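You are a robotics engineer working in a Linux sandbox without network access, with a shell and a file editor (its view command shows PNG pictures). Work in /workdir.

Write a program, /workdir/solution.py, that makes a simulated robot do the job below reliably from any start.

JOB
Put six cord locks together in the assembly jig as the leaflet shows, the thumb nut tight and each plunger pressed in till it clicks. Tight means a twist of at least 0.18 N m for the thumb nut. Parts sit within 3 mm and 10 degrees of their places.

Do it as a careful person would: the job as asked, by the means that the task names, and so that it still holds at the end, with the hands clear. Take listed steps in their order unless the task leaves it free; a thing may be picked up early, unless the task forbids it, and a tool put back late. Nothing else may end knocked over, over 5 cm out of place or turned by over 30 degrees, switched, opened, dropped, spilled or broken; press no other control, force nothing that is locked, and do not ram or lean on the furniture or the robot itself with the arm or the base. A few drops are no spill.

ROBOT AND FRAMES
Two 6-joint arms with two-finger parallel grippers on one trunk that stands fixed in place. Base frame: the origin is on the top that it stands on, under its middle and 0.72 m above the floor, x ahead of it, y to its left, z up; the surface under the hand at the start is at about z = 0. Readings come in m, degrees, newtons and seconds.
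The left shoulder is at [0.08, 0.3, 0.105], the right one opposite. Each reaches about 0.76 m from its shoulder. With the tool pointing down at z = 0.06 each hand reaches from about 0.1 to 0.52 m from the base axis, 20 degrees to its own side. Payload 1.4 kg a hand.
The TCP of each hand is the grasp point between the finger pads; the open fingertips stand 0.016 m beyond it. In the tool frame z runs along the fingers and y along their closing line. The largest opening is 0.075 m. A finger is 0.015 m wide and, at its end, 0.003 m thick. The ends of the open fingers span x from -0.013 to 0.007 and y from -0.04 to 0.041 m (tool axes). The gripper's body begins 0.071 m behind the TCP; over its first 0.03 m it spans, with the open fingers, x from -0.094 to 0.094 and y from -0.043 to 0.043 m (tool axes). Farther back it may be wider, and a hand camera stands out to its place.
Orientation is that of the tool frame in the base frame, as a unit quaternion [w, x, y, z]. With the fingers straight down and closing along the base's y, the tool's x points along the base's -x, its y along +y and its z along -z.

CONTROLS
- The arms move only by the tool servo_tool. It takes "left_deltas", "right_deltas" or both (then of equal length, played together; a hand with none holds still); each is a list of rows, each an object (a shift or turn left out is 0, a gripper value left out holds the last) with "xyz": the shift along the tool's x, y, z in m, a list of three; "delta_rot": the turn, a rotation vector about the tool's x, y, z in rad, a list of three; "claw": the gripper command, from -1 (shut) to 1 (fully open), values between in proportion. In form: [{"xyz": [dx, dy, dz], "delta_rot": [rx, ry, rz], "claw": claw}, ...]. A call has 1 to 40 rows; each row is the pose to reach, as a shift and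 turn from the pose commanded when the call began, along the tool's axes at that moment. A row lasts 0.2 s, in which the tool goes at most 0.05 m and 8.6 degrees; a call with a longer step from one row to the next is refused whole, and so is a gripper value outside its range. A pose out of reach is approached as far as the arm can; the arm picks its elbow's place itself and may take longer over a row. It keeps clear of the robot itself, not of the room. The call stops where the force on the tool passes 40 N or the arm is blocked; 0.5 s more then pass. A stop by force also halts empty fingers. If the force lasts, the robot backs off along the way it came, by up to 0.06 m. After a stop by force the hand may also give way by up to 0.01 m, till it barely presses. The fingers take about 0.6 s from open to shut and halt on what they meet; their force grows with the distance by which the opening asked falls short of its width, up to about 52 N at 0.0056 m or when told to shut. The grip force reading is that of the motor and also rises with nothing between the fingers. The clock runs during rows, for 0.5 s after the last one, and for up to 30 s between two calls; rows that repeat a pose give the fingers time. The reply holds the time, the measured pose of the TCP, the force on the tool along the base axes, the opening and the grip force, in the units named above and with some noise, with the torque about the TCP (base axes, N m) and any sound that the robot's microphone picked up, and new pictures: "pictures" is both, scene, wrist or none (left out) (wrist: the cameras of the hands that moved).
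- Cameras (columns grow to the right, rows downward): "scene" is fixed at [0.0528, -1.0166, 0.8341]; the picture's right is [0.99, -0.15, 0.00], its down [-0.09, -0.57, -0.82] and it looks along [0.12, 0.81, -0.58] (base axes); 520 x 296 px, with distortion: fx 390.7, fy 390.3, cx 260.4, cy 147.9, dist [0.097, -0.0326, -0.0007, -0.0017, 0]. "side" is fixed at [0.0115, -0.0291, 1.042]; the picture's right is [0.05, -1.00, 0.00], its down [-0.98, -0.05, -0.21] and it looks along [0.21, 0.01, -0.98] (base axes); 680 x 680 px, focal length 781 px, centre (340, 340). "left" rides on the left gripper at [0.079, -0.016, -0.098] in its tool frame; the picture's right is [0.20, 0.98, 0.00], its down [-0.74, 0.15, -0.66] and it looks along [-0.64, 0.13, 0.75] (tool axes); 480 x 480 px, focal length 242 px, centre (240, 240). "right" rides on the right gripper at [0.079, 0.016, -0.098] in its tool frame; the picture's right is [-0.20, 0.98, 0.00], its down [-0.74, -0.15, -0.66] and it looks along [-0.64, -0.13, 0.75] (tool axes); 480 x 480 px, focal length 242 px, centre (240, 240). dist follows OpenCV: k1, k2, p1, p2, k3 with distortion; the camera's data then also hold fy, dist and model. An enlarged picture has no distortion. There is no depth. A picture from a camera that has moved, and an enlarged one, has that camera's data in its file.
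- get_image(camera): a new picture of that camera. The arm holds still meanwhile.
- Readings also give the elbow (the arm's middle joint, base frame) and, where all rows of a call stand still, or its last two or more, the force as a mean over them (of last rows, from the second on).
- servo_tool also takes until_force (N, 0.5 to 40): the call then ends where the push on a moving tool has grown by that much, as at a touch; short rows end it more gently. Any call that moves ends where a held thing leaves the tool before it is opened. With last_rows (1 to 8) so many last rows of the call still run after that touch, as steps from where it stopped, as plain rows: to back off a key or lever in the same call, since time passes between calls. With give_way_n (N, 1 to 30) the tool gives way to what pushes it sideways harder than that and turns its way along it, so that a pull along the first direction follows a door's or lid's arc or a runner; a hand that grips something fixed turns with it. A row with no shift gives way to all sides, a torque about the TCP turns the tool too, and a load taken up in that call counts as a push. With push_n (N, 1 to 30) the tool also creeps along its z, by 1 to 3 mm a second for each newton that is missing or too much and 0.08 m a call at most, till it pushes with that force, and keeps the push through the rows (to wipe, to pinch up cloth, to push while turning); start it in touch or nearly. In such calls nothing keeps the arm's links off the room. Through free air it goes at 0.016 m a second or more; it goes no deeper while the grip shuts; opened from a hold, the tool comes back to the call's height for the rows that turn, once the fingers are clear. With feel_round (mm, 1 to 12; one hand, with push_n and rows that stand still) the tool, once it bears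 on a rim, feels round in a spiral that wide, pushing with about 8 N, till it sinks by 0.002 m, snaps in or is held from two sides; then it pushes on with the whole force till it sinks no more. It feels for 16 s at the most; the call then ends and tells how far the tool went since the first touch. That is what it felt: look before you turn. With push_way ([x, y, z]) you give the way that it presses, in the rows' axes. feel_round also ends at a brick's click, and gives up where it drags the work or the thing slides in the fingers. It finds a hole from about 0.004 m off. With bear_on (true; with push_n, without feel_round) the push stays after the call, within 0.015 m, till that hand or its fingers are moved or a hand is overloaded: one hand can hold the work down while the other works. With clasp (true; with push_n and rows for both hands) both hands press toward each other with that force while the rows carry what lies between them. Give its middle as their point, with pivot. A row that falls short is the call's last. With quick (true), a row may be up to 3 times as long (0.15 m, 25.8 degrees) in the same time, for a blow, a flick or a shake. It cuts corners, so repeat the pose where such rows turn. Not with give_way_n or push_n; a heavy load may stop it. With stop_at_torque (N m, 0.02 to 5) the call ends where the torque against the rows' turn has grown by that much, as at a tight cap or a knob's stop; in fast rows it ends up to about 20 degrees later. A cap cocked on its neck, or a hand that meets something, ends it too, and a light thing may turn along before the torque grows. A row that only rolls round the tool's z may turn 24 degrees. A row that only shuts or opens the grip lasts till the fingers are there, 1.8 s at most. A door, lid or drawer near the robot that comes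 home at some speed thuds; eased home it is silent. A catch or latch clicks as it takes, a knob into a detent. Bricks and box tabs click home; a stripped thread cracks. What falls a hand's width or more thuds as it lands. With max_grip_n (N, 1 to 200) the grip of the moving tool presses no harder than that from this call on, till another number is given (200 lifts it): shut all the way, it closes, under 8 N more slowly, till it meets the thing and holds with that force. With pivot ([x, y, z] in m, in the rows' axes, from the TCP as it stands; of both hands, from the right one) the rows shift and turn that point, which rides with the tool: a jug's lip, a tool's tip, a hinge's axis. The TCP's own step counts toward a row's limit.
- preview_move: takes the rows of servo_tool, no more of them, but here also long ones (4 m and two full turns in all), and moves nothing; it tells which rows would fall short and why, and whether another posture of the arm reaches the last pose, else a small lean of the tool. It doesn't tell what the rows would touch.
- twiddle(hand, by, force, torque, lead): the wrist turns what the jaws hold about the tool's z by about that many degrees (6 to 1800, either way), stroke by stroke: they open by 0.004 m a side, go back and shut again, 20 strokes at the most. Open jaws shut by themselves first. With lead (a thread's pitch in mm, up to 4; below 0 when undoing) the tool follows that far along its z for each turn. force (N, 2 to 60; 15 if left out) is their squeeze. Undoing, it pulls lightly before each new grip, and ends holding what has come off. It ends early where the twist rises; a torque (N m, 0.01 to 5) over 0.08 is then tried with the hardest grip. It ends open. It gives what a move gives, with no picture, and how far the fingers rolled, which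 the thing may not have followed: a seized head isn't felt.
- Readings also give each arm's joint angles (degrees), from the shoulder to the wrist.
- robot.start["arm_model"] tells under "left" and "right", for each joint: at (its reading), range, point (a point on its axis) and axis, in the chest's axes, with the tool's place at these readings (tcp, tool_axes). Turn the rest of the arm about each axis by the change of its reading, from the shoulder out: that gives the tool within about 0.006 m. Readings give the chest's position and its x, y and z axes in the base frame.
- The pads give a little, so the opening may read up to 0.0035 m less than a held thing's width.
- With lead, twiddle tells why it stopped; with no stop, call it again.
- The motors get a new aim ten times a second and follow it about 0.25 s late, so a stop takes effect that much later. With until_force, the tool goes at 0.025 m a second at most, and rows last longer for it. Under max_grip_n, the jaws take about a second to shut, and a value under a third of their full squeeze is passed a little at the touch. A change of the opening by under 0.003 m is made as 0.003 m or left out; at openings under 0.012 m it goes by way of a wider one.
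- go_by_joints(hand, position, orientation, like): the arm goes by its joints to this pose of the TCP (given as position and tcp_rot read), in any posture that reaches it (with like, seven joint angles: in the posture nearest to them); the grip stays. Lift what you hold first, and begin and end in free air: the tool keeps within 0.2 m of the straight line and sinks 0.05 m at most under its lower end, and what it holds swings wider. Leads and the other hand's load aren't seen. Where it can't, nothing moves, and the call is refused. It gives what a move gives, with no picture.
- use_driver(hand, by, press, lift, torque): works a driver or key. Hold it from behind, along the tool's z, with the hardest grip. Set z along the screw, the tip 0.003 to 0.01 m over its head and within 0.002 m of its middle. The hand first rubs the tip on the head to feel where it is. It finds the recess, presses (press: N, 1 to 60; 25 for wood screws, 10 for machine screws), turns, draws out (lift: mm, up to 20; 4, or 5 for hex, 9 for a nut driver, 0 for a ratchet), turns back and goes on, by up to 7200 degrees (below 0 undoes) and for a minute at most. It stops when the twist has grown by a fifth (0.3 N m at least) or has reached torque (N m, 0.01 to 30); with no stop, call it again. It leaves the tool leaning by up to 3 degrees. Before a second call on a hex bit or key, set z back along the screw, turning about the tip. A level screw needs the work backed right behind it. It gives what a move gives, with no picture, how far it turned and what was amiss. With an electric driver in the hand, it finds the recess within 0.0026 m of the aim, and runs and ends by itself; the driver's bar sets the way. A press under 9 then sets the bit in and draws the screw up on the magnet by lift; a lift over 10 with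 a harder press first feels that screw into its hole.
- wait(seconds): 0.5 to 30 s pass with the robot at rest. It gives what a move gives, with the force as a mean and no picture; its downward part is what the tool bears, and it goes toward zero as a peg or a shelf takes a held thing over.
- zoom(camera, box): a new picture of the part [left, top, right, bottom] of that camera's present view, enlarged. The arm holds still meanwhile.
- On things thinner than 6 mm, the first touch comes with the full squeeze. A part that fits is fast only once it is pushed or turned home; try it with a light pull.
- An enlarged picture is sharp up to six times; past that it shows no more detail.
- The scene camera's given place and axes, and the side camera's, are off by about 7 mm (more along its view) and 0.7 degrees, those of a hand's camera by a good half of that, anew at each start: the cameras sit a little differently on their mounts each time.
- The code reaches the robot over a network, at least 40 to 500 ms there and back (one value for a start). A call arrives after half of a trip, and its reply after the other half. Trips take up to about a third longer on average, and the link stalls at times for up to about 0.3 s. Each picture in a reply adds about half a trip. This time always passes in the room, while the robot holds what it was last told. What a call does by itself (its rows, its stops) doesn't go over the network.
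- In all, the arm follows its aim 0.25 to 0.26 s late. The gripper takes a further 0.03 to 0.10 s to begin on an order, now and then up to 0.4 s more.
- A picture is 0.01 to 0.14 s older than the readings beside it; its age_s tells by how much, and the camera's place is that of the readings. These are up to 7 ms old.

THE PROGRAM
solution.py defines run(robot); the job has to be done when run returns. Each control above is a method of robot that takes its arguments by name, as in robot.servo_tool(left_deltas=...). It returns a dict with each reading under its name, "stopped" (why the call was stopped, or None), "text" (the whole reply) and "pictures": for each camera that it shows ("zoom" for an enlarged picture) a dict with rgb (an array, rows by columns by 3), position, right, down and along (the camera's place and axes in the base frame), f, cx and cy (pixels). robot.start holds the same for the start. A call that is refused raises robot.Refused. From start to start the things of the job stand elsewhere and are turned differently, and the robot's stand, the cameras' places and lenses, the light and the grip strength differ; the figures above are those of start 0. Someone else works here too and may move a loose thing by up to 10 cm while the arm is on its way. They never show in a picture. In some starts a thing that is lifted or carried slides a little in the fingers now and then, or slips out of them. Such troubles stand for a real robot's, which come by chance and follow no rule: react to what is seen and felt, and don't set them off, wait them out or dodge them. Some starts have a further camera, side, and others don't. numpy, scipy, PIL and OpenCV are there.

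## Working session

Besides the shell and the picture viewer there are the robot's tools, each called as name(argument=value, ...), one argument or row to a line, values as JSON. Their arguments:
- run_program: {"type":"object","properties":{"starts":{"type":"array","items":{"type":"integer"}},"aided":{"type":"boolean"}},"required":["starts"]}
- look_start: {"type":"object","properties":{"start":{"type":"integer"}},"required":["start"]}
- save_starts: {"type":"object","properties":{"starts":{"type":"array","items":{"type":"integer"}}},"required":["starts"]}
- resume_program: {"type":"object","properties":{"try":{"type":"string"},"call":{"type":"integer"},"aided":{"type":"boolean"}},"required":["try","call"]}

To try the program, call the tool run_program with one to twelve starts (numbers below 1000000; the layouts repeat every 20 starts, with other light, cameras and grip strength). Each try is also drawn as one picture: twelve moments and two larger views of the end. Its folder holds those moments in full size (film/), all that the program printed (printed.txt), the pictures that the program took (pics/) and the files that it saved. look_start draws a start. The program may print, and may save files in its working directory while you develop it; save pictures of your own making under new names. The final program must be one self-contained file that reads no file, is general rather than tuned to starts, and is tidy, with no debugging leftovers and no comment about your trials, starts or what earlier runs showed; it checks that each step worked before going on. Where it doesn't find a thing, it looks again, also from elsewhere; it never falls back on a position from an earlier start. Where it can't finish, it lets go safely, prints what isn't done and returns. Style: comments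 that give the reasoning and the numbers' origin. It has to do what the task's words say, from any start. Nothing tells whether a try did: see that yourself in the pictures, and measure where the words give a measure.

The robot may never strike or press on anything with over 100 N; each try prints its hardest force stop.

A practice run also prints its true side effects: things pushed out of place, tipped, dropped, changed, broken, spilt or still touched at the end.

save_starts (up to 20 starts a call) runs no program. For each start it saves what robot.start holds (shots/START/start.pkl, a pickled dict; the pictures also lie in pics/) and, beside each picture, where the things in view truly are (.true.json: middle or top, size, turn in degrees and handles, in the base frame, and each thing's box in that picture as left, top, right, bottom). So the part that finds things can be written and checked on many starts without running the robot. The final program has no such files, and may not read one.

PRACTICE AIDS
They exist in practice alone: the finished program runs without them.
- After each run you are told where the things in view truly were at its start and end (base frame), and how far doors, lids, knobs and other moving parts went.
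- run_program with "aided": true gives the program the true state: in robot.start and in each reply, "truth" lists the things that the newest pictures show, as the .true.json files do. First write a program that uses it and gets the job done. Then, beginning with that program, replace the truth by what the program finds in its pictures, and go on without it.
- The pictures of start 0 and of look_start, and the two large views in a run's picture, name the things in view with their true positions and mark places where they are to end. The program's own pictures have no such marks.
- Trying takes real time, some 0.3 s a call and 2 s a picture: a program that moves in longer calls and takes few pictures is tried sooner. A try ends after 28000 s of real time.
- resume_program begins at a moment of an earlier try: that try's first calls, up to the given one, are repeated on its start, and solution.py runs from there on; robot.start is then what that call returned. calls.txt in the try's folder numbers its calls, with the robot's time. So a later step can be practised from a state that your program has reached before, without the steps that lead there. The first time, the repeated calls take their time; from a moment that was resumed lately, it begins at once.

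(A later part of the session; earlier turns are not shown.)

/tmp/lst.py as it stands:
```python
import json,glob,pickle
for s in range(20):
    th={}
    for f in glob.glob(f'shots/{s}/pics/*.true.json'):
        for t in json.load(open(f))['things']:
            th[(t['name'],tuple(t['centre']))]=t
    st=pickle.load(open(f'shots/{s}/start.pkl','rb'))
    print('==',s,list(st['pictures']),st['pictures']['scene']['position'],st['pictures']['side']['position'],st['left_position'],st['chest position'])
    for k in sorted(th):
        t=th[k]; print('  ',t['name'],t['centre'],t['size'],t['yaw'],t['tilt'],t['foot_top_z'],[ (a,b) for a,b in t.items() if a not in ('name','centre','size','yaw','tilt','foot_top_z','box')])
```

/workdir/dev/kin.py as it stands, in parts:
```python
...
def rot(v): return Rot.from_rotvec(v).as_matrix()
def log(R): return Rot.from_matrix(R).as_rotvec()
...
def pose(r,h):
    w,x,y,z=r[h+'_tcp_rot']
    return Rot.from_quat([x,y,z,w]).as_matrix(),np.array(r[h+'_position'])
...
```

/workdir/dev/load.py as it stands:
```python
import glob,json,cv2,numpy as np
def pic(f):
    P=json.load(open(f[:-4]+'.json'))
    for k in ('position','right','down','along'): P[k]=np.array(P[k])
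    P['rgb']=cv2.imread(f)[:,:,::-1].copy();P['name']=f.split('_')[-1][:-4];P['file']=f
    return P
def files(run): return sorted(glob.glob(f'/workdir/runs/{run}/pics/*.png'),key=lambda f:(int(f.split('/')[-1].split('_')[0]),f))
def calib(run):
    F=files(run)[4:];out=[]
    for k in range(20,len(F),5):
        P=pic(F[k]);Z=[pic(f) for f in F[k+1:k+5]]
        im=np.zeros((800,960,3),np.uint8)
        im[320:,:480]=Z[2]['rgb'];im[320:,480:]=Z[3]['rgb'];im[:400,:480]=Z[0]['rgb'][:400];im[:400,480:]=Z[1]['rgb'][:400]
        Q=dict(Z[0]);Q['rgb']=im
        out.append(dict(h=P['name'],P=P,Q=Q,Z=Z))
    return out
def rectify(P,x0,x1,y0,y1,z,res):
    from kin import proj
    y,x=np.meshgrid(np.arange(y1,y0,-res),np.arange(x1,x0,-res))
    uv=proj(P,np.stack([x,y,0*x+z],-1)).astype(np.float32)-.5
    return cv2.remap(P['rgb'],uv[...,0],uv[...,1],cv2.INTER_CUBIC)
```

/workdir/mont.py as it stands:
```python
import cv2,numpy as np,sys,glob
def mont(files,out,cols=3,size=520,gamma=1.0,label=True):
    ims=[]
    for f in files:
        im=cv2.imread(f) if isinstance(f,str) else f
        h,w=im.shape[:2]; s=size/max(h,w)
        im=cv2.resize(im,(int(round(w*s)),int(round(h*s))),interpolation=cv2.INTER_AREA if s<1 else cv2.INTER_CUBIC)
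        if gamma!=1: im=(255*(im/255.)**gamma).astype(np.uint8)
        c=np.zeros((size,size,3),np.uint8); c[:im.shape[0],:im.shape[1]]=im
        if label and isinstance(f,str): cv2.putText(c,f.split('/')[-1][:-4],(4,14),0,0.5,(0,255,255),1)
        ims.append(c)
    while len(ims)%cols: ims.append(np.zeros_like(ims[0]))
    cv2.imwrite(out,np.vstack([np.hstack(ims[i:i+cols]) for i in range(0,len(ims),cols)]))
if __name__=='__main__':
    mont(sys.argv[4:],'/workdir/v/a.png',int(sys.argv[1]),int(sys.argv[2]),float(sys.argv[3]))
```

View /workdir/v/a.png

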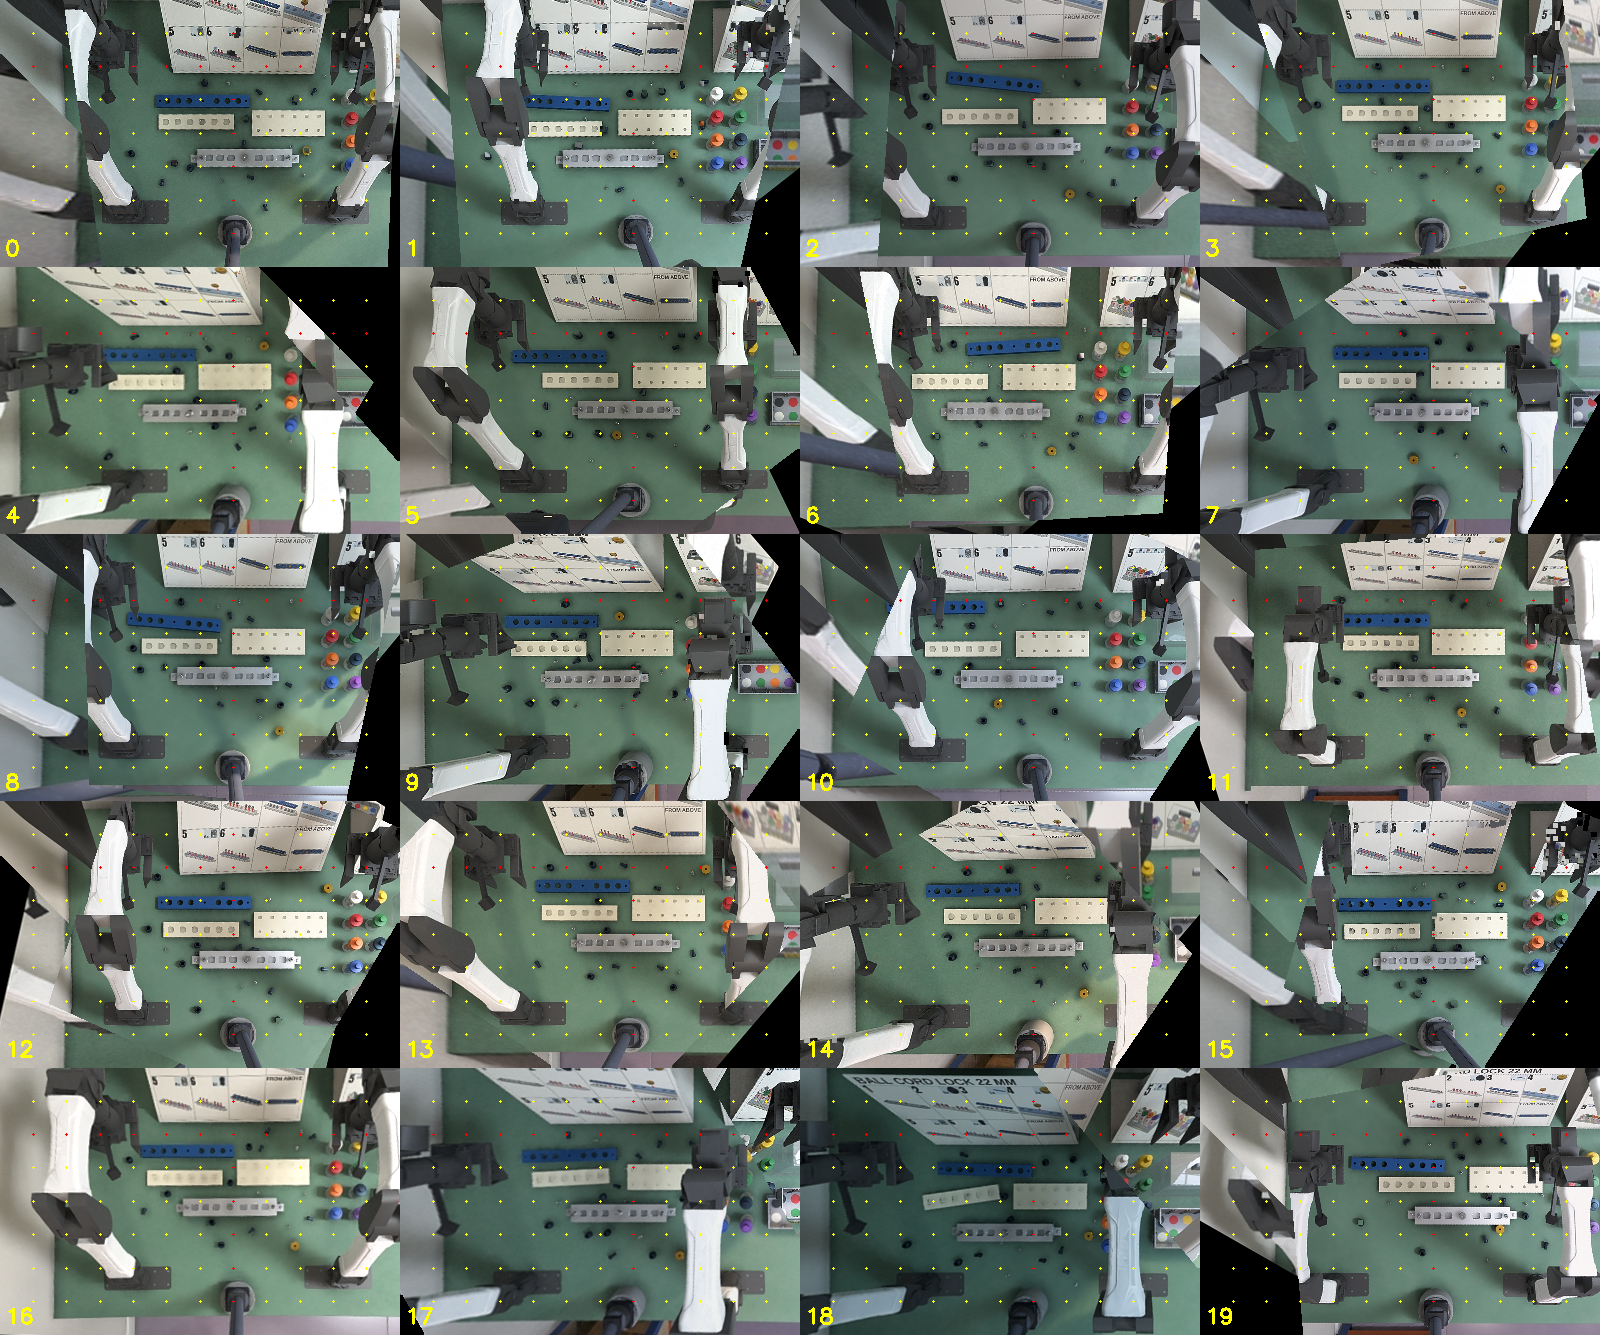

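save_starts(
  starts=[20,40,1000,123460,21,777781],
)

```text
shots/20: start.pkl, pics/000_scene.true.json, pics/000_right.true.json, pics/000_left.true.json, pics/000_side.true.json
shots/40: start.pkl, pics/000_scene.true.json, pics/000_right.true.json, pics/000_left.true.json, pics/000_side.true.json
shots/1000: start.pkl, pics/000_scene.true.json, pics/000_right.true.json, pics/000_left.true.json, pics/000_side.true.json
shots/123460: start.pkl, pics/000_scene.true.json, pics/000_right.true.json, pics/000_left.true.json, pics/000_side.true.json
shots/21: start.pkl, pics/000_scene.true.json, pics/000_right.true.json, pics/000_left.true.json, pics/000_side.true.json
shots/777781: start.pkl, pics/000_scene.true.json, pics/000_right.true.json, pics/000_left.true.json, pics/000_side.true.json
```

```bash
cd /workdir; sed -i 's/for s in range(20)/for s in (0,20,40,1000,123460,1,21,777781)/' /tmp/lst.py; python3 /tmp/lst.py | grep -e == -e nut -e keeper | cut -c1-130; cat > /tmp/g.py <<'E'
import sys,pickle,cv2; sys.path[:0]=['/workdir/dev','/workdir']
from kin import *
from load import *
from mont import mont
d=calib('007_start0')
mont([d[i]['Q']['rgb'][:,:,::-1] for i in (2,35,48,75)],'v/a.png',2,800)
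E
python3 /tmp/g.py
```

```text
== 0 ['scene', 'right', 'left', 'side'] [ 0.0528 -1.0166  0.8341] [ 0.0115 -0.0291  1.042 ] [0.3984, 0.298, 0.1316] [0.0, -0.0001,
   keeper bar [0.39, 0.098, 0.006] [0.276, 0.036, 0.011] -90.0 0 [0.0, 0.011] []
   thumb nut [0.242, -0.21, 0.008] [0.026, 0.026, 0.016] 103.0 0 [0.0, 0.016] []
== 20 ['scene', 'right', 'left', 'side'] [-0.3206 -0.9286  0.78  ] [-0.0896 -0.0015  1.0157] [0.3984, 0.2979, 0.1294] [-0.0002, 0.
   keeper bar [0.39, 0.098, 0.006] [0.276, 0.036, 0.011] -90.0 0 [0.0, 0.011] []
   thumb nut [0.242, -0.21, 0.008] [0.026, 0.026, 0.016] 103.0 0 [0.0, 0.016] []
== 40 ['scene', 'right', 'left', 'side'] [-0.2776 -0.4746  0.7427] [0.0491 0.0714 1.0479] [0.3984, 0.2978, 0.1315] [0.0001, -0.0, 
   keeper bar [0.39, 0.098, 0.006] [0.276, 0.036, 0.011] -90.0 0 [0.0, 0.011] []
   thumb nut [0.242, -0.21, 0.008] [0.026, 0.026, 0.016] 103.0 0 [0.0, 0.016] []
== 1000 ['scene', 'right', 'left', 'side'] [0.0652 0.0304 1.0521] [ 0.2604 -0.8379  0.3688] [0.3986, 0.298, 0.1315] [0.0, -0.0, 0.
   keeper bar [0.39, 0.098, 0.006] [0.276, 0.036, 0.011] -90.0 0 [0.0, 0.011] []
   thumb nut [0.242, -0.21, 0.008] [0.026, 0.026, 0.016] 103.0 0 [0.0, 0.016] []
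== 123460 ['scene', 'right', 'left', 'side'] [-0.1407 -0.4507  0.8507] [-0.2859 -0.0471  1.314 ] [0.3984, 0.2977, 0.1313] [-0.0, -
   keeper bar [0.39, 0.098, 0.006] [0.276, 0.036, 0.011] -90.0 0 [0.0, 0.011] []
   thumb nut [0.242, -0.21, 0.008] [0.026, 0.026, 0.016] 103.0 0 [0.0, 0.016] []
== 1 ['scene', 'right', 'left', 'side'] [-0.3256 -0.3898  0.7622] [-0.0727  0.1002  1.0424] [0.3989, 0.2979, 0.1149] [-0.0, -0.000
   keeper bar [0.389, 0.211, 0.006] [0.276, 0.036, 0.011] -93.0 0 [0.0, 0.011] []
   thumb nut [0.232, -0.116, 0.008] [0.026, 0.026, 0.016] -80.0 0 [0.0, 0.016] []
== 21 ['scene', 'right', 'left', 'side'] [ 0.5652 -0.2845  0.8921] [-0.3357 -0.4818  0.6628] [0.3992, 0.2979, 0.1147] [-0.0002, 0.
   keeper bar [0.389, 0.211, 0.006] [0.276, 0.036, 0.011] -93.0 0 [0.0, 0.011] []
   thumb nut [0.232, -0.116, 0.008] [0.026, 0.026, 0.016] -80.0 0 [0.0, 0.016] []
== 777781 ['scene', 'right', 'left', 'side'] [-0.2625 -0.517   0.6905] [-0.0202  0.0831  1.0554] [0.3993, 0.2979, 0.1147] [0.0001,
   keeper bar [0.389, 0.211, 0.006] [0.276, 0.036, 0.011] -93.0 0 [0.0, 0.011] []
   thumb nut [0.232, -0.116, 0.008] [0.026, 0.026, 0.016] -80.0 0 [0.0, 0.016] []
```

View /workdir/v/a.png

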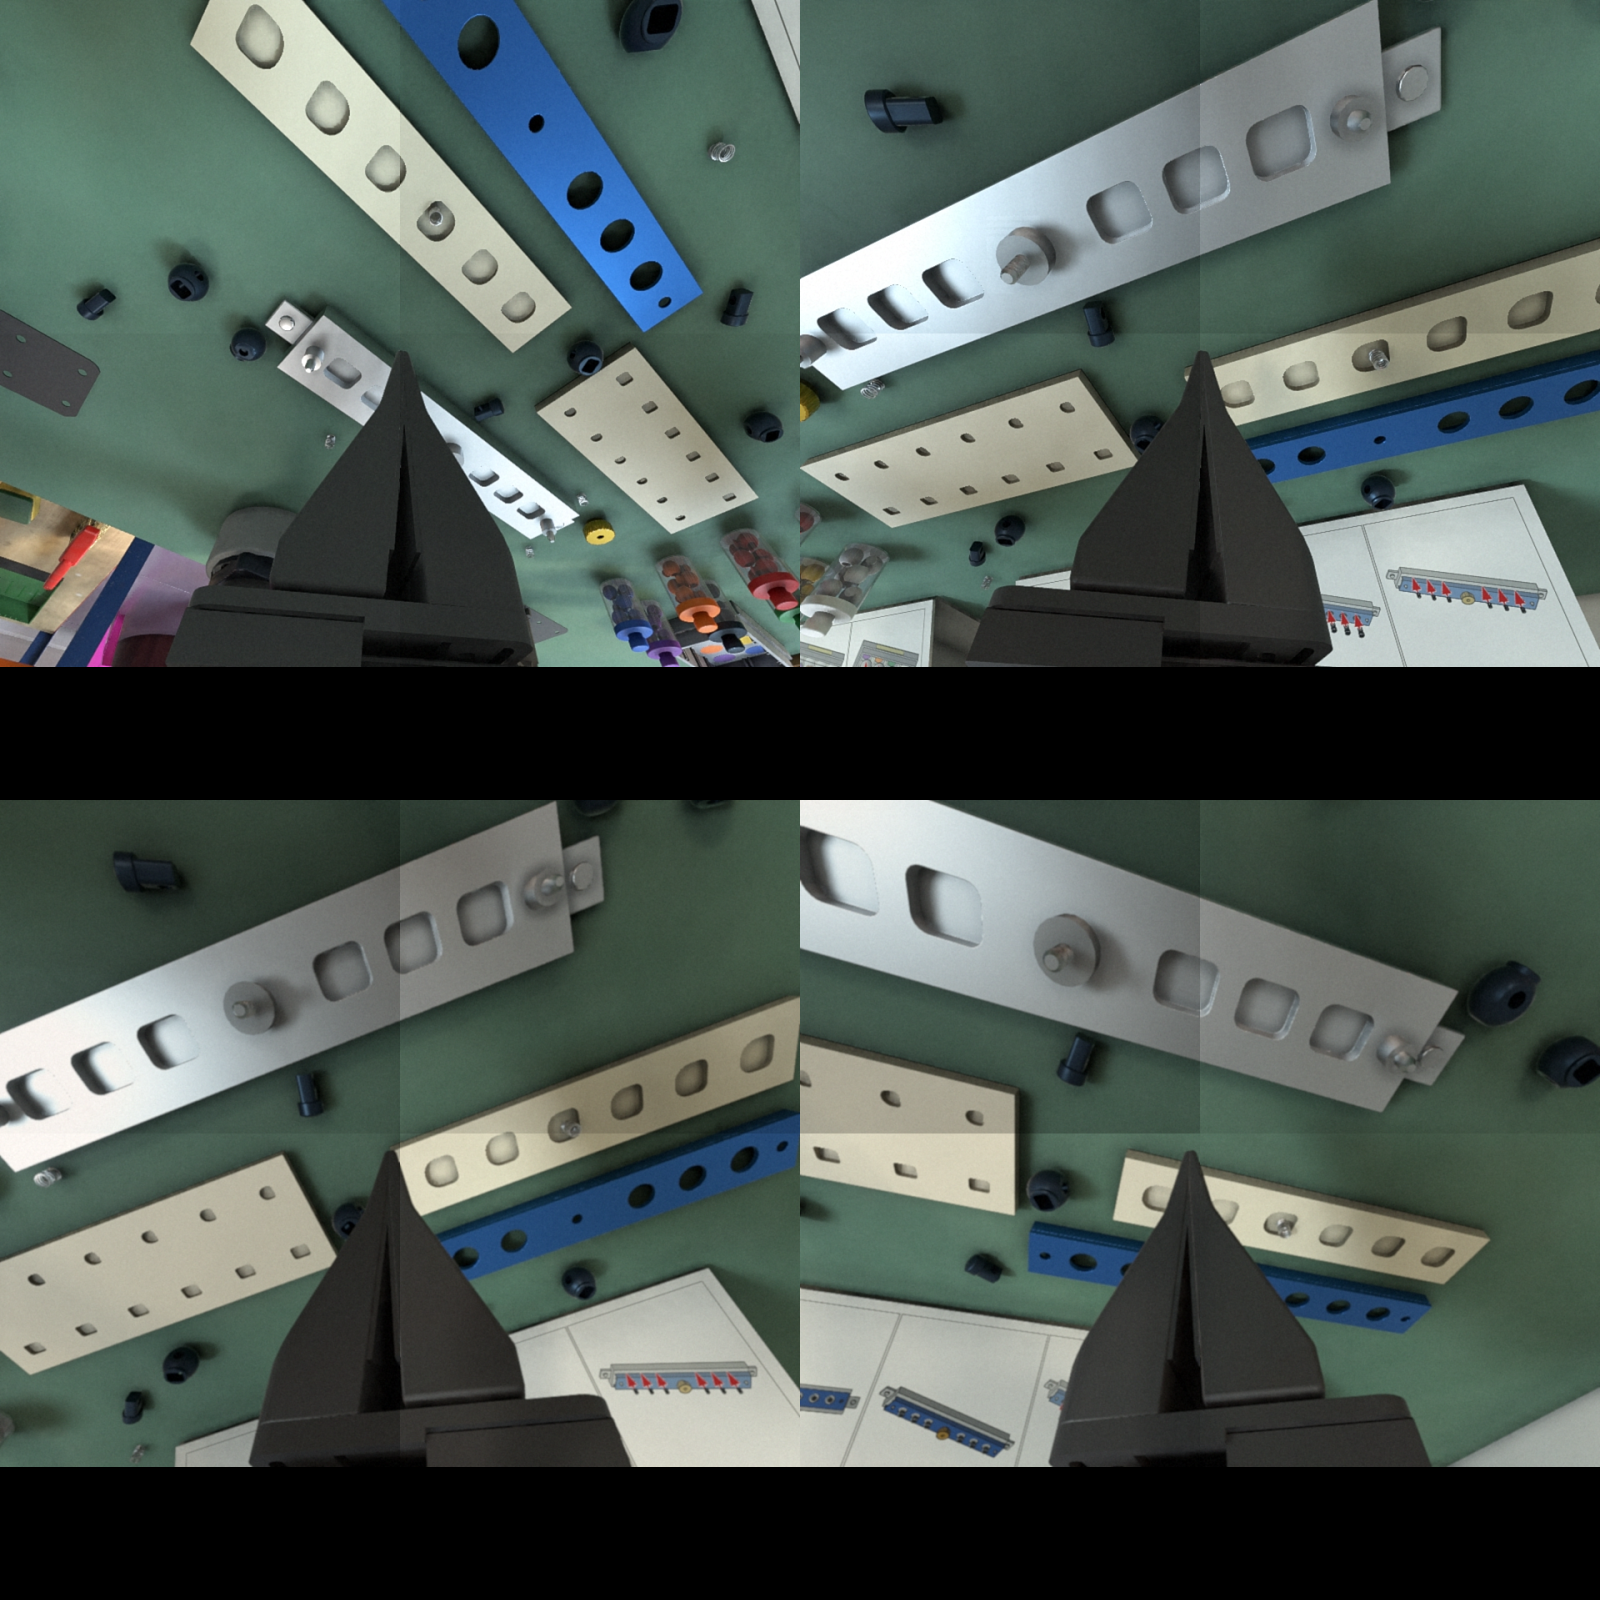

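```bash
cd /workdir; cat > /tmp/g.py <<'E'
import sys,pickle,cv2; sys.path[:0]=['/workdir/dev','/workdir']
from kin import *
from load import *
np.set_printoptions(precision=2,suppress=True,linewidth=170)
res={}
for s in range(20):
    st=pickle.load(open(f'shots/{s}/start.pkl','rb'))['pictures']
    a=st['side'] if s!=16 else st['scene']
    out=[];res[s]={}
    for name,z in (('cream',.01),('blue',.011),('grey',.018)):
        im=rectify(a,.15,.52,-.3,.45,z,.0005).astype(float)+4
        u=np.log(im[...,0]/im[...,1]);v=np.log(im[...,2]/im[...,1]);L=im[...,1]
        u0,v0,L0=np.median(u),np.median(v),np.median(L)
        u-=u0;v-=v0
        m={'cream':(u>.25)&(L>1.35*L0)&(v<u-.22),'blue':(v>.35)&(u<-.15),'grey':(u>.22)&(v>u-.26)&(L>.9*L0)}[name]
        m=cv2.morphologyEx(m.astype(np.uint8),cv2.MORPH_OPEN,np.ones((5,5)))
        cs,_=cv2.findContours(m,cv2.RETR_EXTERNAL,cv2.CHAIN_APPROX_NONE)
        for c in cs:
            if cv2.contourArea(c)<25000: continue
            (cx,cy),(w,h),ang=cv2.minAreaRect(c)
            if w<h: w,h,ang=h,w,ang-90
            k=np.zeros_like(m);cv2.drawContours(k,[c],0,1,-1);k=k>0
            out.append('%s (%.0f %.0f %.0f) %.0fx%.0f [%.2f %.2f %.1f]'%(name[0],520-cy/2,450-cx/2,-ang,w/2,h/2,np.median(u[k]),np.median(v[k]),np.median(L[k])/L0))
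    print(s,'%.2f %.2f %.0f'%(u0,v0,L0),' '.join(out))
E
python3 /tmp/g.py
```

```text
0 -0.27 -0.12 108 c (332 111 0) 223x44 [0.27 0.00 1.6] c (328 -162 -0) 214x76 [0.28 0.03 2.0] b (394 92 -0) 276x39 [-0.41 0.60 0.6] g (224 1 -0) 212x52 [0.24 0.12 1.3] g (326 -178 -0) 183x76 [0.27 0.04 2.0] g (496 27 -0) 318x48 [0.27 0.06 1.5]
1 -0.25 -0.10 120 c (310 219 0) 188x42 [0.26 0.02 1.9] c (330 -53 0) 198x75 [0.26 0.00 1.6] b (388 201 -2) 255x40 [-0.44 0.62 0.6] g (205 366 -82) 124x87 [0.24 0.11 1.8] g (307 205 0) 218x44 [0.25 0.01 1.9] g (326 -113 -0) 108x76 [0.25 0.02 1.9] g (496 -2 -0) 279x47 [0.25 0.06 1.5] g (460 401 -90) 119x98 [0.23 0.11 2.0]
2 -0.24 -0.11 94 c (349 159 0) 225x45 [0.27 0.02 1.8] c (365 -105 -0) 215x76 [0.27 0.02 2.0] b (451 116 -6) 278x39 [-0.41 0.62 0.7] g (260 25 0) 280x52 [0.24 0.14 1.4] g (347 177 0) 185x45 [0.27 0.02 1.9] g (364 -134 -0) 160x77 [0.27 0.03 2.2]
3 -0.25 -0.13 111 c (359 159 0) 224x44 [0.28 0.02 1.8] c (373 -98 -0) 200x76 [0.28 0.02 1.9] b (438 149 -0) 276x38 [-0.39 0.62 0.7] g (269 34 -0) 296x52 [0.24 0.14 1.4] g (356 185 -0) 166x46 [0.27 0.03 1.8] g (370 -143 -0) 139x77 [0.27 0.04 2.1]
4 -0.21 -0.19 108 c (362 266 -1) 220x40 [0.27 0.03 1.9] c (374 -0 -0) 213x74 [0.27 0.02 1.7] b (440 255 -1) 281x40 [-0.39 0.61 0.6] g (211 -243 -89) 123x92 [0.24 0.17 2.1] g (271 136 -1) 291x51 [0.24 0.13 1.2] g (358 258 -0) 225x45 [0.26 0.04 1.9] g (371 15 -0) 176x76 [0.27 0.02 1.7] g (467 -220 -61) 142x105 [0.24 0.16 1.5]
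5 -0.25 -0.18 98 c (358 156 -0) 222x42 [0.28 0.03 1.7] c (372 -108 -0) 212x73 [0.28 0.03 1.9] b (428 219 -0) 278x39 [-0.41 0.62 0.6] g (183 414 -54) 139x81 [0.23 0.16 2.1] g (268 22 -0) 281x51 [0.25 0.13 1.2] g (355 154 -0) 223x44 [0.27 0.03 1.8] g (369 -110 -0) 215x76 [0.27 0.03 1.9]
6 -0.23 -0.14 117 c (367 -16 -0) 213x75 [0.27 0.01 1.8] b (457 59 3) 277x40 [-0.39 0.61 0.7] g (264 124 -0) 259x52 [0.24 0.13 1.4] g (351 247 -0) 223x44 [0.26 0.02 2.0]
7 -0.27 -0.09 104 c (363 164 -0) 226x44 [0.28 0.02 1.8] c (379 -104 -0) 216x76 [0.28 0.02 2.0] b (444 153 -0) 281x38 [-0.41 0.63 0.6] g (273 22 -0) 320x52 [0.27 0.13 1.4] g (381 -144 -0) 138x76 [0.27 0.03 2.1]
8 -0.26 -0.11 106 c (361 162 -0) 224x44 [0.26 0.02 1.8] c (375 -102 -1) 214x76 [0.28 0.02 2.0] b (432 177 -5) 277x39 [-0.43 0.62 0.7] g (271 75 -0) 184x52 [0.23 0.13 1.4] g (358 182 -0) 180x45 [0.26 0.02 1.8] g (372 -148 -0) 122x77 [0.27 0.04 2.1]
9 -0.24 -0.16 105 c (360 243 0) 205x40 [0.26 0.03 2.0] c (377 -14 1) 211x74 [0.28 0.02 1.8] b (440 239 0) 276x37 [-0.41 0.63 0.6] g (273 118 -0) 288x50 [0.25 0.13 1.4] g (363 242 -0) 219x44 [0.26 0.03 2.0]
10 -0.27 -0.08 113 c (354 211 0) 224x44 [0.27 0.02 1.9] c (369 -54 -0) 216x76 [0.27 0.01 1.8] g (264 84 -0) 264x51 [0.23 0.13 1.4] g (352 219 0) 208x45 [0.27 0.02 1.9] g (411 404 88) 223x92 [0.24 0.11 2.1]
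11 -0.21 -0.15 118 b (443 141 -0) 252x38 [-0.40 0.64 0.6] g (273 71 0) 194x52 [0.23 0.14 1.3] g (377 158 -0) 224x45 [0.25 0.02 1.7] g (380 -80 0) 174x77 [0.25 0.03 1.7]
12 -0.21 -0.13 128 b (392 89 0) 277x38 [-0.42 0.62 0.6] g (325 -143 -0) 173x76 [0.23 0.04 1.9] g (498 4 -0) 317x45 [0.25 0.06 1.4]
13 -0.21 -0.18 119 c (363 158 0) 221x43 [0.27 0.03 1.7] c (376 -80 -0) 165x75 [0.28 0.02 1.7] b (442 149 -0) 277x39 [-0.38 0.62 0.6] g (272 32 -0) 294x52 [0.24 0.14 1.2] g (360 175 -0) 185x45 [0.27 0.03 1.7] g (374 -106 -0) 214x77 [0.26 0.05 1.9]
14 -0.23 -0.16 113 c (375 -103 1) 190x76 [0.29 0.03 1.8] b (436 176 1) 279x37 [-0.40 0.62 0.6] g (268 20 0) 294x52 [0.25 0.13 1.3] g (360 149 0) 217x44 [0.26 0.03 1.8] g (377 -162 0) 124x76 [0.28 0.05 2.0]
15 -0.23 -0.08 117 b (385 146 0) 275x40 [-0.43 0.61 0.7] g (303 181 0) 172x43 [0.24 0.00 1.8] g (319 -114 -0) 198x75 [0.24 0.02 2.0] g (497 -23 -0) 320x46 [0.25 0.05 1.5]
16 -0.22 -0.16 125 c (368 144 1) 217x40 [0.27 0.02 1.6] c (384 -93 -1) 162x71 [0.27 0.02 1.7] b (448 137 -0) 275x39 [-0.34 0.57 0.6] g (281 22 -0) 285x48 [0.23 0.14 1.3] g (367 144 0) 223x44 [0.27 0.03 1.7] g (384 -115 1) 213x76 [0.26 0.03 1.9]
17 -0.25 -0.07 106 g (378 -101 1) 215x76 [0.24 0.01 2.1]
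18 -0.23 -0.08 88 g (230 256 86) 165x88 [0.25 0.09 1.9] g (317 -52 -1) 198x74 [0.23 0.01 1.9] g (493 -61 -0) 177x54 [0.24 0.03 1.5]
19 -0.23 -0.10 112 c (354 51 -0) 224x44 [0.28 0.01 1.7] b (413 107 -2) 279x38 [-0.40 0.64 0.7] g (263 -84 -0) 321x53 [0.24 0.14 1.6] g (241 388 -85) 181x65 [0.23 0.13 2.0] g (370 -202 -0) 194x77 [0.26 0.06 2.1]
```

```bash
cd /workdir; cat > dev/fitcal.py <<'E'
import sys,pickle,cv2; sys.path[:0]=['/workdir/dev','/workdir']
from kin import *
from load import *
from scipy.optimize import least_squares
from scipy.ndimage import map_coordinates,gaussian_filter1d
np.set_printoptions(precision=3,suppress=True,linewidth=170)
CH={'small':(.27,.02),'big':(.27,.02),'bar':(-.41,.62),'jig':(.24,.13)}
DIM0={'small':[.044,.224,.01],'big':[.076,.214,.01],'bar':[.036,.276,.011],'jig':[.052,.280,.018]}
INIT={'007_start0':{'small':[.328,.117,0],'big':[.324,-.156,0],'bar':[.39,.098,0],'jig':[.221,-.028,0]},
'007_start5':{'small':[.36,.156,0],'big':[.374,-.108,0],'bar':[.431,.219,0],'jig':[.271,.022,0]},
'007_start16':{'small':[.36,.155,0],'big':[.376,-.104,0],'bar':[.44,.148,0],'jig':[.273,.03,0]}}
def unit(n):
    w,l,h=DIM0[n];U=[];N=[]
    for s in(-1,1):
        for t in np.linspace(-.96,.96,int(l/.005)): U.append([s*.5,t*.5,1]);N.append([s,0,0])
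        for t in np.linspace(-.85,.85,int(w/.002)):
            if n=='jig' and abs(t)<.6: continue
            U.append([t*.5,s*.5,1]);N.append([0,s,0])
    return np.array(U),np.array(N,float)
UN={n:unit(n) for n in DIM0}
def world(n,U,pose,dim): return (U*dim)@rot([0,0,pose[2]]).T+[pose[0],pose[1],0]
def pr(K,R,t,X):
    d=(X-t)@R;z=np.maximum(d[:,2:],1e-3);return K[0]*d[:,:2]/z+K[1:]
def samp(im,uv): return cv2.remap(im,(uv[...,0]-.5).astype(np.float32),(uv[...,1]-.5).astype(np.float32),cv2.INTER_LINEAR)
def prep(Q):
    im=cv2.GaussianBlur(Q['rgb'].astype(np.float32),(0,0),1.0)+4
    u=np.log(im[...,0]/im[...,1]);v=np.log(im[...,2]/im[...,1])
    m=(abs(u+.24)<.12)&(abs(v+.13)<.13)&(im[...,1]>40);u-=np.median(u[m]);v-=np.median(v[m]);L0=np.median(im[...,1][m])
    C={}
    for n,(a,b) in CH.items():
        C[n]=(((v>.33)&(u<-.18)&(im[...,2]>.7*L0)) if n=='bar' else (u>.14)&(abs(v-b)<.08)&(im[...,1]>(.8 if n=='jig' else 1.1)*L0)).astype(np.float32)
    f=np.zeros(u.shape,np.uint8);s=Q['f']/484.2
    cv2.fillPoly(f,[(np.array([[470,400],[500,400],[540,500],[680,670],[680,800],[170,800],[200,680],[300,680],[430,500]])*s).astype(int)],1)
    if s>.9: f[:,474:486]=1;f[394:406]=1
    f[:6]=f[-6:]=1;f[:,:6]=f[:,-6:]=1
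    return C,1-f.astype(np.float32),Q['rgb'].astype(np.float32)
def edges(K,R,t,I,poses,dims,rng,fine):
    C,ok,im=I;out=[]
    for n in poses:
        U,N=UN[n];X=world(n,U,poses[n],dims[n]);uv=pr(K,R,t,X)
        T=pr(K,R,t,X+np.cross([0,0,1],N@rot([0,0,poses[n][2]]).T)*.001)-uv;nn=np.stack([-T[:,1],T[:,0]],1);nn/=np.linalg.norm(nn,axis=1)[:,None]+1e-12
        s=np.arange(-rng-3,rng+3.1,.5);G=np.clip(uv[:,None]+nn[:,None]*s[:,None],-1e4,1e4)
        good=samp(ok,G).min(1)>.99
        p=samp(np.ascontiguousarray(im[...,2 if n=='bar' else 0]) if fine else C[n],G)
        g=-gaussian_filter1d(p,1.5 if fine else 4,order=1,axis=1)[:,5:-5];s=s[5:-5]
        k=g[:,1:-1].argmax(1)+1;i=np.arange(len(k));a,b,c=g[i,k-1],g[i,k],g[i,k+1]
        good&=(b>=a)&(b>=c)&(b>(2.5 if fine else .07))
        if fine: good&=samp(C[n],np.clip(uv-nn*4,-1e4,1e4)[None])[0]>.5
        d=s[k]+.25*(a-c)/np.minimum(a-2*b+c,-1e-9)
        out.append((n,U[good],(uv+nn*d[:,None])[good],nn[good]))
    return out
def resid(K,R,t,E,poses,dims): return np.concatenate([((pr(K,R,t,world(n,U,poses[n],dims[n]))-uv)*nn).sum(1) for n,U,uv,nn in E])
def fitpose(K,R,t,E,poses,dims,sc,w=1):
    f=lambda x:np.r_[resid(K,R@rot(x[:3]),t+x[3:],E,poses,dims)/sc,x[:3]/.05*w,x[3:]/.005*w]
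    x=least_squares(f,np.zeros(6),loss='cauchy',x_scale=.01).x
    return R@rot(x[:3]),t+x[3:]
if __name__=='__main__':
  for run in sys.argv[1:]:
    d=calib(run);poses={k:np.array(v,float) for k,v in INIT[run].items()};dims={k:np.array(v) for k,v in DIM0.items()}
    V=[]
    for x in d:
        Q=x['Q'];K=np.array([Q['f'],Q['cx'],Q['cy']]);R=Rot.from_matrix(np.array([Q['right'],Q['down'],Q['along']]).T).as_matrix();t=Q['position'];I=prep(Q)
        v=dict(h=x['h'],K=K,Rr=R,tr=t,Q=Q);V.append(v)
        del x['Z']
        for rng in (60,50,40,25,15,8):
            R,t=fitpose(K,R,t,edges(K,R,t,I,poses,dims,rng,0),poses,dims,rng/6)
        v['R'],v['t']=R,t
    names=list(poses)
    for it,(rng,fine) in enumerate(((8,0),(5,1),(3,1),(2,1),(2,1))):
        for v in V: v['E']=edges(v['K'],v['R'],v['t'],prep(v['Q']),poses,dims,rng,fine)
        for gn in range(5):
            g0=np.concatenate([np.r_[poses[n],dims[n]] for n in names]+[[0]])
            def un(g): return {n:g[6*i:6*i+3] for i,n in enumerate(names)},{n:g[6*i+3:6*i+6] for i,n in enumerate(names)}
            H=np.zeros((25+6*len(V),)*2);b=np.zeros(len(H));allr=[]
            for i,v in enumerate(V):
                f=lambda x:resid(v['K'],v['R']@rot(x[25:28]),v['t']+x[28:],v['E'],*un(g0+x[:25]))+x[24]
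                r=f(np.zeros(31));J=np.array([(f(e*1e-6)-r)/1e-6 for e in np.eye(31)]).T
                w=1/(1+(r/(rng/5))**2);idx=np.r_[:25,25+6*i:31+6*i]
                v['H']=((J.T*w)@J)[25:,25:]
                H[np.ix_(idx,idx)]+=(J.T*w)@J;b[idx]+=(J.T*w)@r;allr.append(r);v['rms']=np.median(abs(r))*1.5;v['n']=len(r)
            H+=np.eye(len(H))*1e2
            for k in (12,13,14,16,17): H[k,k]+=1e16
            if it==0:
                for k in range(24):
                    if k%6>2: H[k,k]+=1e16
            dx=-np.linalg.solve(H,b);poses,dims=un(g0+dx[:25])
            for i,v in enumerate(V): v['R']=v['R']@rot(dx[25+6*i:28+6*i]);v['t']=v['t']+dx[28+6*i:31+6*i]
        print(it,np.median(abs(np.concatenate(allr)))*1.5,'bias',dx[24])
    for n in names: print(n,poses[n]*1000,dims[n]*1000)
    print([ (i,round(v['rms'],2),v['n']) for i,v in enumerate(V) if v['rms']>.4 or v['n']<120])
    for v in V: del v['Q']
    pickle.dump((V,poses,dims),open(f'/workdir/dev/{run}.pkl','wb'))
E
export OMP_NUM_THREADS=1; time (python3 dev/fitcal.py 007_start0 007_start16 > /tmp/a & python3 dev/fitcal.py 007_start5; wait; cat /tmp/a)
```

```text
0 0.651600377536864 bias 0.2324366734412013
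1 0.29703490212690487 bias 0.19227538849427545
2 0.27602619092036434 bias 0.16885622053746466
3 0.25221767124811045 bias 0.14681062856902055
4 0.25106413270807165 bias 0.1456169967756549
small [360.509 157.027   0.833] [ 44.06  223.816   9.08 ]
big [ 375.719 -107.72     1.101] [ 76.05  216.077   8.13 ]
bar [431. 219.  -0.] [ 36.021 276.     11.   ]
jig [270.724  22.076   0.76 ] [ 51.849 279.723  16.004]
[(67, np.float64(0.46), 201)]
0 0.9951660218801556 bias 0.5462646058548926
1 0.44448917108149927 bias 0.2878741269120412
2 0.4308767739640579 bias 0.26307453212177007
3 0.4131180866520144 bias 0.23736989025761004
4 0.41255414630390425 bias 0.23728554636905327
small [328.151 117.457   3.453] [ 44.113 224.119   9.038]
big [ 325.066 -156.892    0.334] [ 76.09  216.07    8.141]
bar [390.  98.   0.] [ 35.917 276.     11.   ]
jig [220.069 -27.065   0.385] [ 51.876 279.961  15.923]
[(19, np.float64(0.42), 228), (40, np.float64(0.48), 299), (41, np.float64(0.47), 323), (42, np.float64(0.51), 286), (43, np.float64(0.52), 249), (44, np.float64(0.57), 291), (45, np.float64(0.49), 398), (46, np.float64(0.48), 371), (47, np.float64(0.49), 447), (48, np.float64(0.49), 360), (49, np.float64(0.49), 247), (50, np.float64(0.49), 372), (51, np.float64(0.49), 332), (52, np.float64(0.5), 260), (53, np.float64(0.48), 244), (54, np.float64(0.5), 394), (55, np.float64(0.46), 335), (56, np.float64(0.52), 362), (57, np.float64(0.51), 278), (58, np.float64(0.58), 370), (59, np.float64(0.54), 362), (60, np.float64(0.5), 226), (61, np.float64(0.5), 316), (62, np.float64(0.56), 261), (63, np.float64(0.54), 218), (64, np.float64(0.55), 239), (65, np.float64(0.52), 314), (66, np.float64(0.57), 383), (67, np.float64(0.56), 246), (68, np.float64(0.49), 354), (69, np.float64(0.52), 281), (70, np.float64(0.53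), 340), (71, np.float64(0.5), 331), (72, np.float64(0.52), 341), (73, np.float64(0.5), 337), (74, np.float64(0.52), 335), (75, np.float64(0.51), 338), (76, np.float64(0.5), 344), (77, np.float64(0.51), 339), (78, np.float64(0.51), 337), (79, np.float64(0.51), 333)]
0 0.6071376519823851 bias 0.20339620399079228
1 0.4419221130815625 bias 0.2806898280981569
2 0.4093846367823777 bias 0.2365938199748711
3 0.35487506945554925 bias 0.1922412524717395
4 0.3495404643471248 bias 0.19263067984306662
small [359.986 157.962   0.164] [ 43.943 223.845   9.023]
big [ 374.993 -106.959    0.321] [ 75.903 216.065   8.096]
bar [440. 148.  -0.] [ 35.985 276.     11.   ]
jig [270.055  23.007   0.017] [ 51.797 279.807  15.969]
[(0, np.float64(0.41), 236), (41, np.float64(0.4), 310), (44, np.float64(0.48), 267), (45, np.float64(0.44), 387), (46, np.float64(0.66), 204), (48, np.float64(0.4), 354), (49, np.float64(0.41), 274), (55, np.float64(0.4), 89), (56, np.float64(0.42), 320), (57, np.float64(0.49), 297), (58, np.float64(0.4), 322), (59, np.float64(0.5), 361), (60, np.float64(0.41), 253), (62, np.float64(0.45), 175), (63, np.float64(0.43), 254), (64, np.float64(0.46), 185), (67, np.float64(0.46), 177), (69, np.float64(0.45), 271)]
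real	0m47.993s
user	1m9.675s
sys	0m2.593s
```

```bash
cd /workdir; cat > /tmp/g.py <<'E'
import sys; sys.path[:0]=['/workdir/dev','/workdir']
from fitcal import *
for run in INIT:
    V,poses,dims=pickle.load(open(f'/workdir/dev/{run}.pkl','rb'));d=calib(run)
    for h in SIDE:
        A=[];B=[];RES=[]
        for v,x in zip(V,d):
            if v['h']!=h: continue
            im=x['Q']['rgb'].astype(np.float32)
            for n,U,uv,nn in v['E']:
                if n not in('small','big') or not len(U): continue
                s=np.arange(-5,5.1,.5);G=uv[:,None]+nn[:,None]*s[:,None];p=samp(im,G)
                g=np.maximum(-gaussian_filter1d(p,1.5,order=1,axis=1),0)**3;c=(g*s[:,None]).sum(1)/(g.sum(1)+1e-9)
                cen=np.c_[np.where(uv[:,0]<480,240,720),np.where(uv[:,1]<400,240,560)]
                A.append(np.c_[((uv-cen)*nn).sum(1)/240,((uv-480)*nn).sum(1)/480,nn,np.ones(len(nn))]);B.append(c[:,[0,2]]-c[:,1:2])
        A=np.vstack(A);B=np.vstack(B);x=np.linalg.lstsq(A,B,rcond=None)[0]
        print(run,h,x.T.ravel(),(B-A@x).std(0))
E
python3 /tmp/g.py
```

```text
007_start0 left [-0.002  0.009  0.004  0.01   0.02  -0.001  0.002 -0.003 -0.     0.   ] [0.029 0.026]
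007_start0 right [-0.003  0.028 -0.008  0.017  0.046  0.001  0.006  0.001  0.004  0.002] [0.049 0.034]
007_start5 left [ 0.001  0.005 -0.002  0.006  0.021 -0.    -0.    -0.001  0.001 -0.   ] [0.036 0.024]
007_start5 right [-0.001  0.028 -0.005  0.006  0.028 -0.001  0.001  0.     0.002  0.001] [0.047 0.024]
007_start16 left [-0.001  0.005 -0.     0.006  0.012 -0.    -0.    -0.     0.     0.005] [0.028 0.03 ]
007_start16 right [-0.002  0.029  0.001  0.004  0.02   0.001 -0.022  0.005  0.008 -0.003] [0.034 0.041]
```

```bash
cd /workdir; cat > /tmp/g.py <<'E'
import sys; sys.path[:0]=['/workdir/dev','/workdir']
from fitcal import *
for run in INIT:
    V,poses,dims=pickle.load(open(f'/workdir/dev/{run}.pkl','rb'));names=list(poses)
    NG=24+2*8;gi=np.zeros(16)
    def res(v,x,g0):
        g=g0+x[:NG];P={n:g[6*i:6*i+3] for i,n in enumerate(names)};Dm={n:g[6*i+3:6*i+6] for i,n in enumerate(names)}
        k=g[24:32] if v['h']=='left' else g[32:40];o=[]
        R=v['R']@rot(x[NG:NG+3]);t=v['t']+x[NG+3:]
        for n,U,uv,nn in v['E']:
            p=pr(np.array([1,0,0.]),R,t,world(n,U,P[n],Dm[n]));p=p*(1+k[0]+k[3]*(p*p).sum(1)[:,None])*v['K'][0]+480+k[1:3]*100
            cen=np.c_[np.where(uv[:,0]<480,240,720),np.where(uv[:,1]<400,240,560)]
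            p=p+(uv-cen)*k[5]+(uv-480)*[0,k[6]]
            o.append(((p-uv)*nn).sum(1)+k[4]*100+(n=='bar')*k[7]*100)
        return np.concatenate(o)
    g0=np.concatenate([np.r_[poses[n],dims[n]] for n in names]+[gi])
    for gn in range(5):
        H=np.zeros((NG+6*len(V),)*2);b=np.zeros(len(H));allr={'left':[],'right':[]}
        for i,v in enumerate(V):
            f=lambda x:res(v,x,g0)
            r=f(np.zeros(NG+6));J=np.array([(f(e*1e-6)-r)/1e-6 for e in np.eye(NG+6)]).T
            w=1/(1+(r/.3)**2);idx=np.r_[:NG,NG+6*i:NG+6+6*i];v['H']=((J.T*w)@J)[NG:,NG:]
            H[np.ix_(idx,idx)]+=(J.T*w)@J;b[idx]+=(J.T*w)@r;allr[v['h']].append(r)
        H+=np.eye(len(H))*1e2
        for k in (12,13,14,16,17): H[k,k]+=1e16
        dx=-np.linalg.solve(H,b);g0=g0+dx[:NG]
        for i,v in enumerate(V): v['R']=v['R']@rot(dx[NG+6*i:NG+3+6*i]);v['t']=v['t']+dx[NG+3+6*i:NG+6+6*i]
    print(run,[np.median(abs(np.concatenate(a)))*1.5 for a in allr.values()]);print(g0[24:].reshape(2,-1)*100);print(g0[:24].reshape(4,6)[:,3:].ravel()*1000)
    pickle.dump((V,g0),open(f'/workdir/dev/{run}_b.pkl','wb'))
E
python3 /tmp/g.py
```

```text
007_start0 [np.float64(0.11313828620720366), np.float64(0.1295552506674663)]
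[[-0.089 -0.026 -0.825  0.012  0.171 -0.     0.071  0.418]
 [-0.377 -0.044 -2.149 -0.055  0.353 -0.001  0.171  0.377]]
[ 44.2   224.361   8.984  76.218 216.437   8.015  35.66  276.     11.     51.941 280.312  15.827]
007_start5 [np.float64(0.11936214457615041), np.float64(0.11343853146216054)]
[[-0.083  0.143 -0.206 -0.087  0.088 -0.005  0.016  0.874]
 [-0.304  0.515 -1.377 -0.076  0.127  0.006  0.087  0.818]]
[ 44.363 225.04    8.768  76.475 217.185   7.83   35.534 276.     11.     52.127 281.05   15.757]
007_start16 [np.float64(0.1491073551952624), np.float64(0.13135941619433653)]
[[-0.054  0.208 -0.334 -0.097  0.014 -0.003  0.058  0.962]
 [-0.107  0.386 -0.12  -0.077  0.089  0.001  0.005  0.958]]
[ 44.301 224.762   8.812  76.383 216.915   7.873  35.504 276.     11.     52.066 280.701  15.817]
```

```bash
cd /workdir; cat > /tmp/g2.py <<'E'
import sys; sys.path[:0]=['/workdir/dev','/workdir']
from fitcal import *
from scipy.ndimage import gaussian_filter
d=calib('007_start0')
for x in d[40:44]+d[:2]:
    P=cv2.cvtColor(x['P']['rgb'],cv2.COLOR_RGB2GRAY).astype(np.float32);o=[]
    for Z,(u,v) in zip(x['Z'],((0,0),(240,0),(0,160),(240,160))):
        z=cv2.GaussianBlur(cv2.resize(cv2.cvtColor(Z['rgb'],cv2.COLOR_RGB2GRAY).astype(np.float32),(240,240),interpolation=cv2.INTER_AREA),(0,0),.8)
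        W=np.float32([[1,0,u],[0,1,v]]);_,W=cv2.findTransformECC(z,P,W,cv2.MOTION_AFFINE,(3,50,1e-6),None,3)
        o+=list(W@[120,120,1]-[u+120,v+120])
    print(np.array(o),Z['f'],Z['cx'],Z['cy'])
E
python3 /tmp/g2.py
for v in "1,2" "0,1,2" "0" "2"; do sed -e "s/for k in (12,13,14,16,17): H/for k in [12,13,14,16,17]+[o+j for o in (24,32) for j in (0,1,2,3,5,6) if j not in ($v,)]: H/; s/for run in INIT/for run in list(INIT)[:1]/; s/_b.pkl/_c.pkl/" /tmp/g.py > /tmp/g3.py; echo $v; python3 /tmp/g3.py; done
```

```text
[ 0.187  0.114  0.335  0.037  0.125 -0.055 -0.04   0.014] 484.2 0.0 160.0
[ 0.076  0.014 -0.012  0.126  0.185 -0.068 -0.033 -0.049] 484.2 0.0 160.0
[-0.051  0.025 -0.033 -0.044  0.048  0.053 -0.194 -0.035] 484.2 0.0 160.0
[ 0.005 -0.09   0.139  0.167  0.115 -0.011 -0.035 -0.022] 484.2 0.0 160.0
[-0.011  0.093 -0.106 -0.135  0.057  0.173 -0.109  0.011] 484.2 0.0 160.0
[-0.113  0.068  0.22  -0.059  0.007  0.077  0.022 -0.03 ] 484.2 0.0 160.0
1,2
007_start0 [np.float64(0.11319317827362478), np.float64(0.1296258205780423)]
[[ 0.     0.002 -0.033  0.     0.167  0.     0.     0.427]
 [-0.    -0.116  0.382 -0.     0.348 -0.     0.     0.383]]
[ 44.208 224.37    8.98   76.228 216.434   8.005  35.659 276.     11.     51.948 280.366  15.834]
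0,1,2
007_start0 [np.float64(0.11297836088065805), np.float64(0.12994170690500903)]
[[ 0.019  0.016  0.065  0.     0.168  0.     0.     0.424]
 [-0.131 -0.102 -0.162 -0.     0.35  -0.     0.     0.377]]
[ 44.207 224.371   8.98   76.226 216.426   8.006  35.661 276.     11.     51.945 280.351  15.837]
0
007_start0 [np.float64(0.11325573009896163), np.float64(0.12962039010480955)]
[[ 0.01  -0.    -0.     0.     0.169  0.     0.     0.422]
 [-0.096 -0.    -0.    -0.     0.351 -0.     0.     0.375]]
[ 44.205 224.372   8.98   76.218 216.405   8.007  35.66  276.     11.     51.946 280.346  15.837]
2
007_start0 [np.float64(0.11307546114326078), np.float64(0.12939955396408603)]
[[ 0.    -0.    -0.06   0.     0.167  0.     0.     0.424]
 [-0.    -0.     0.372 -0.     0.348 -0.     0.     0.378]]
[ 44.206 224.372   8.981  76.22  216.41    8.006  35.659 276.     11.     51.949 280.359  15.835]
```

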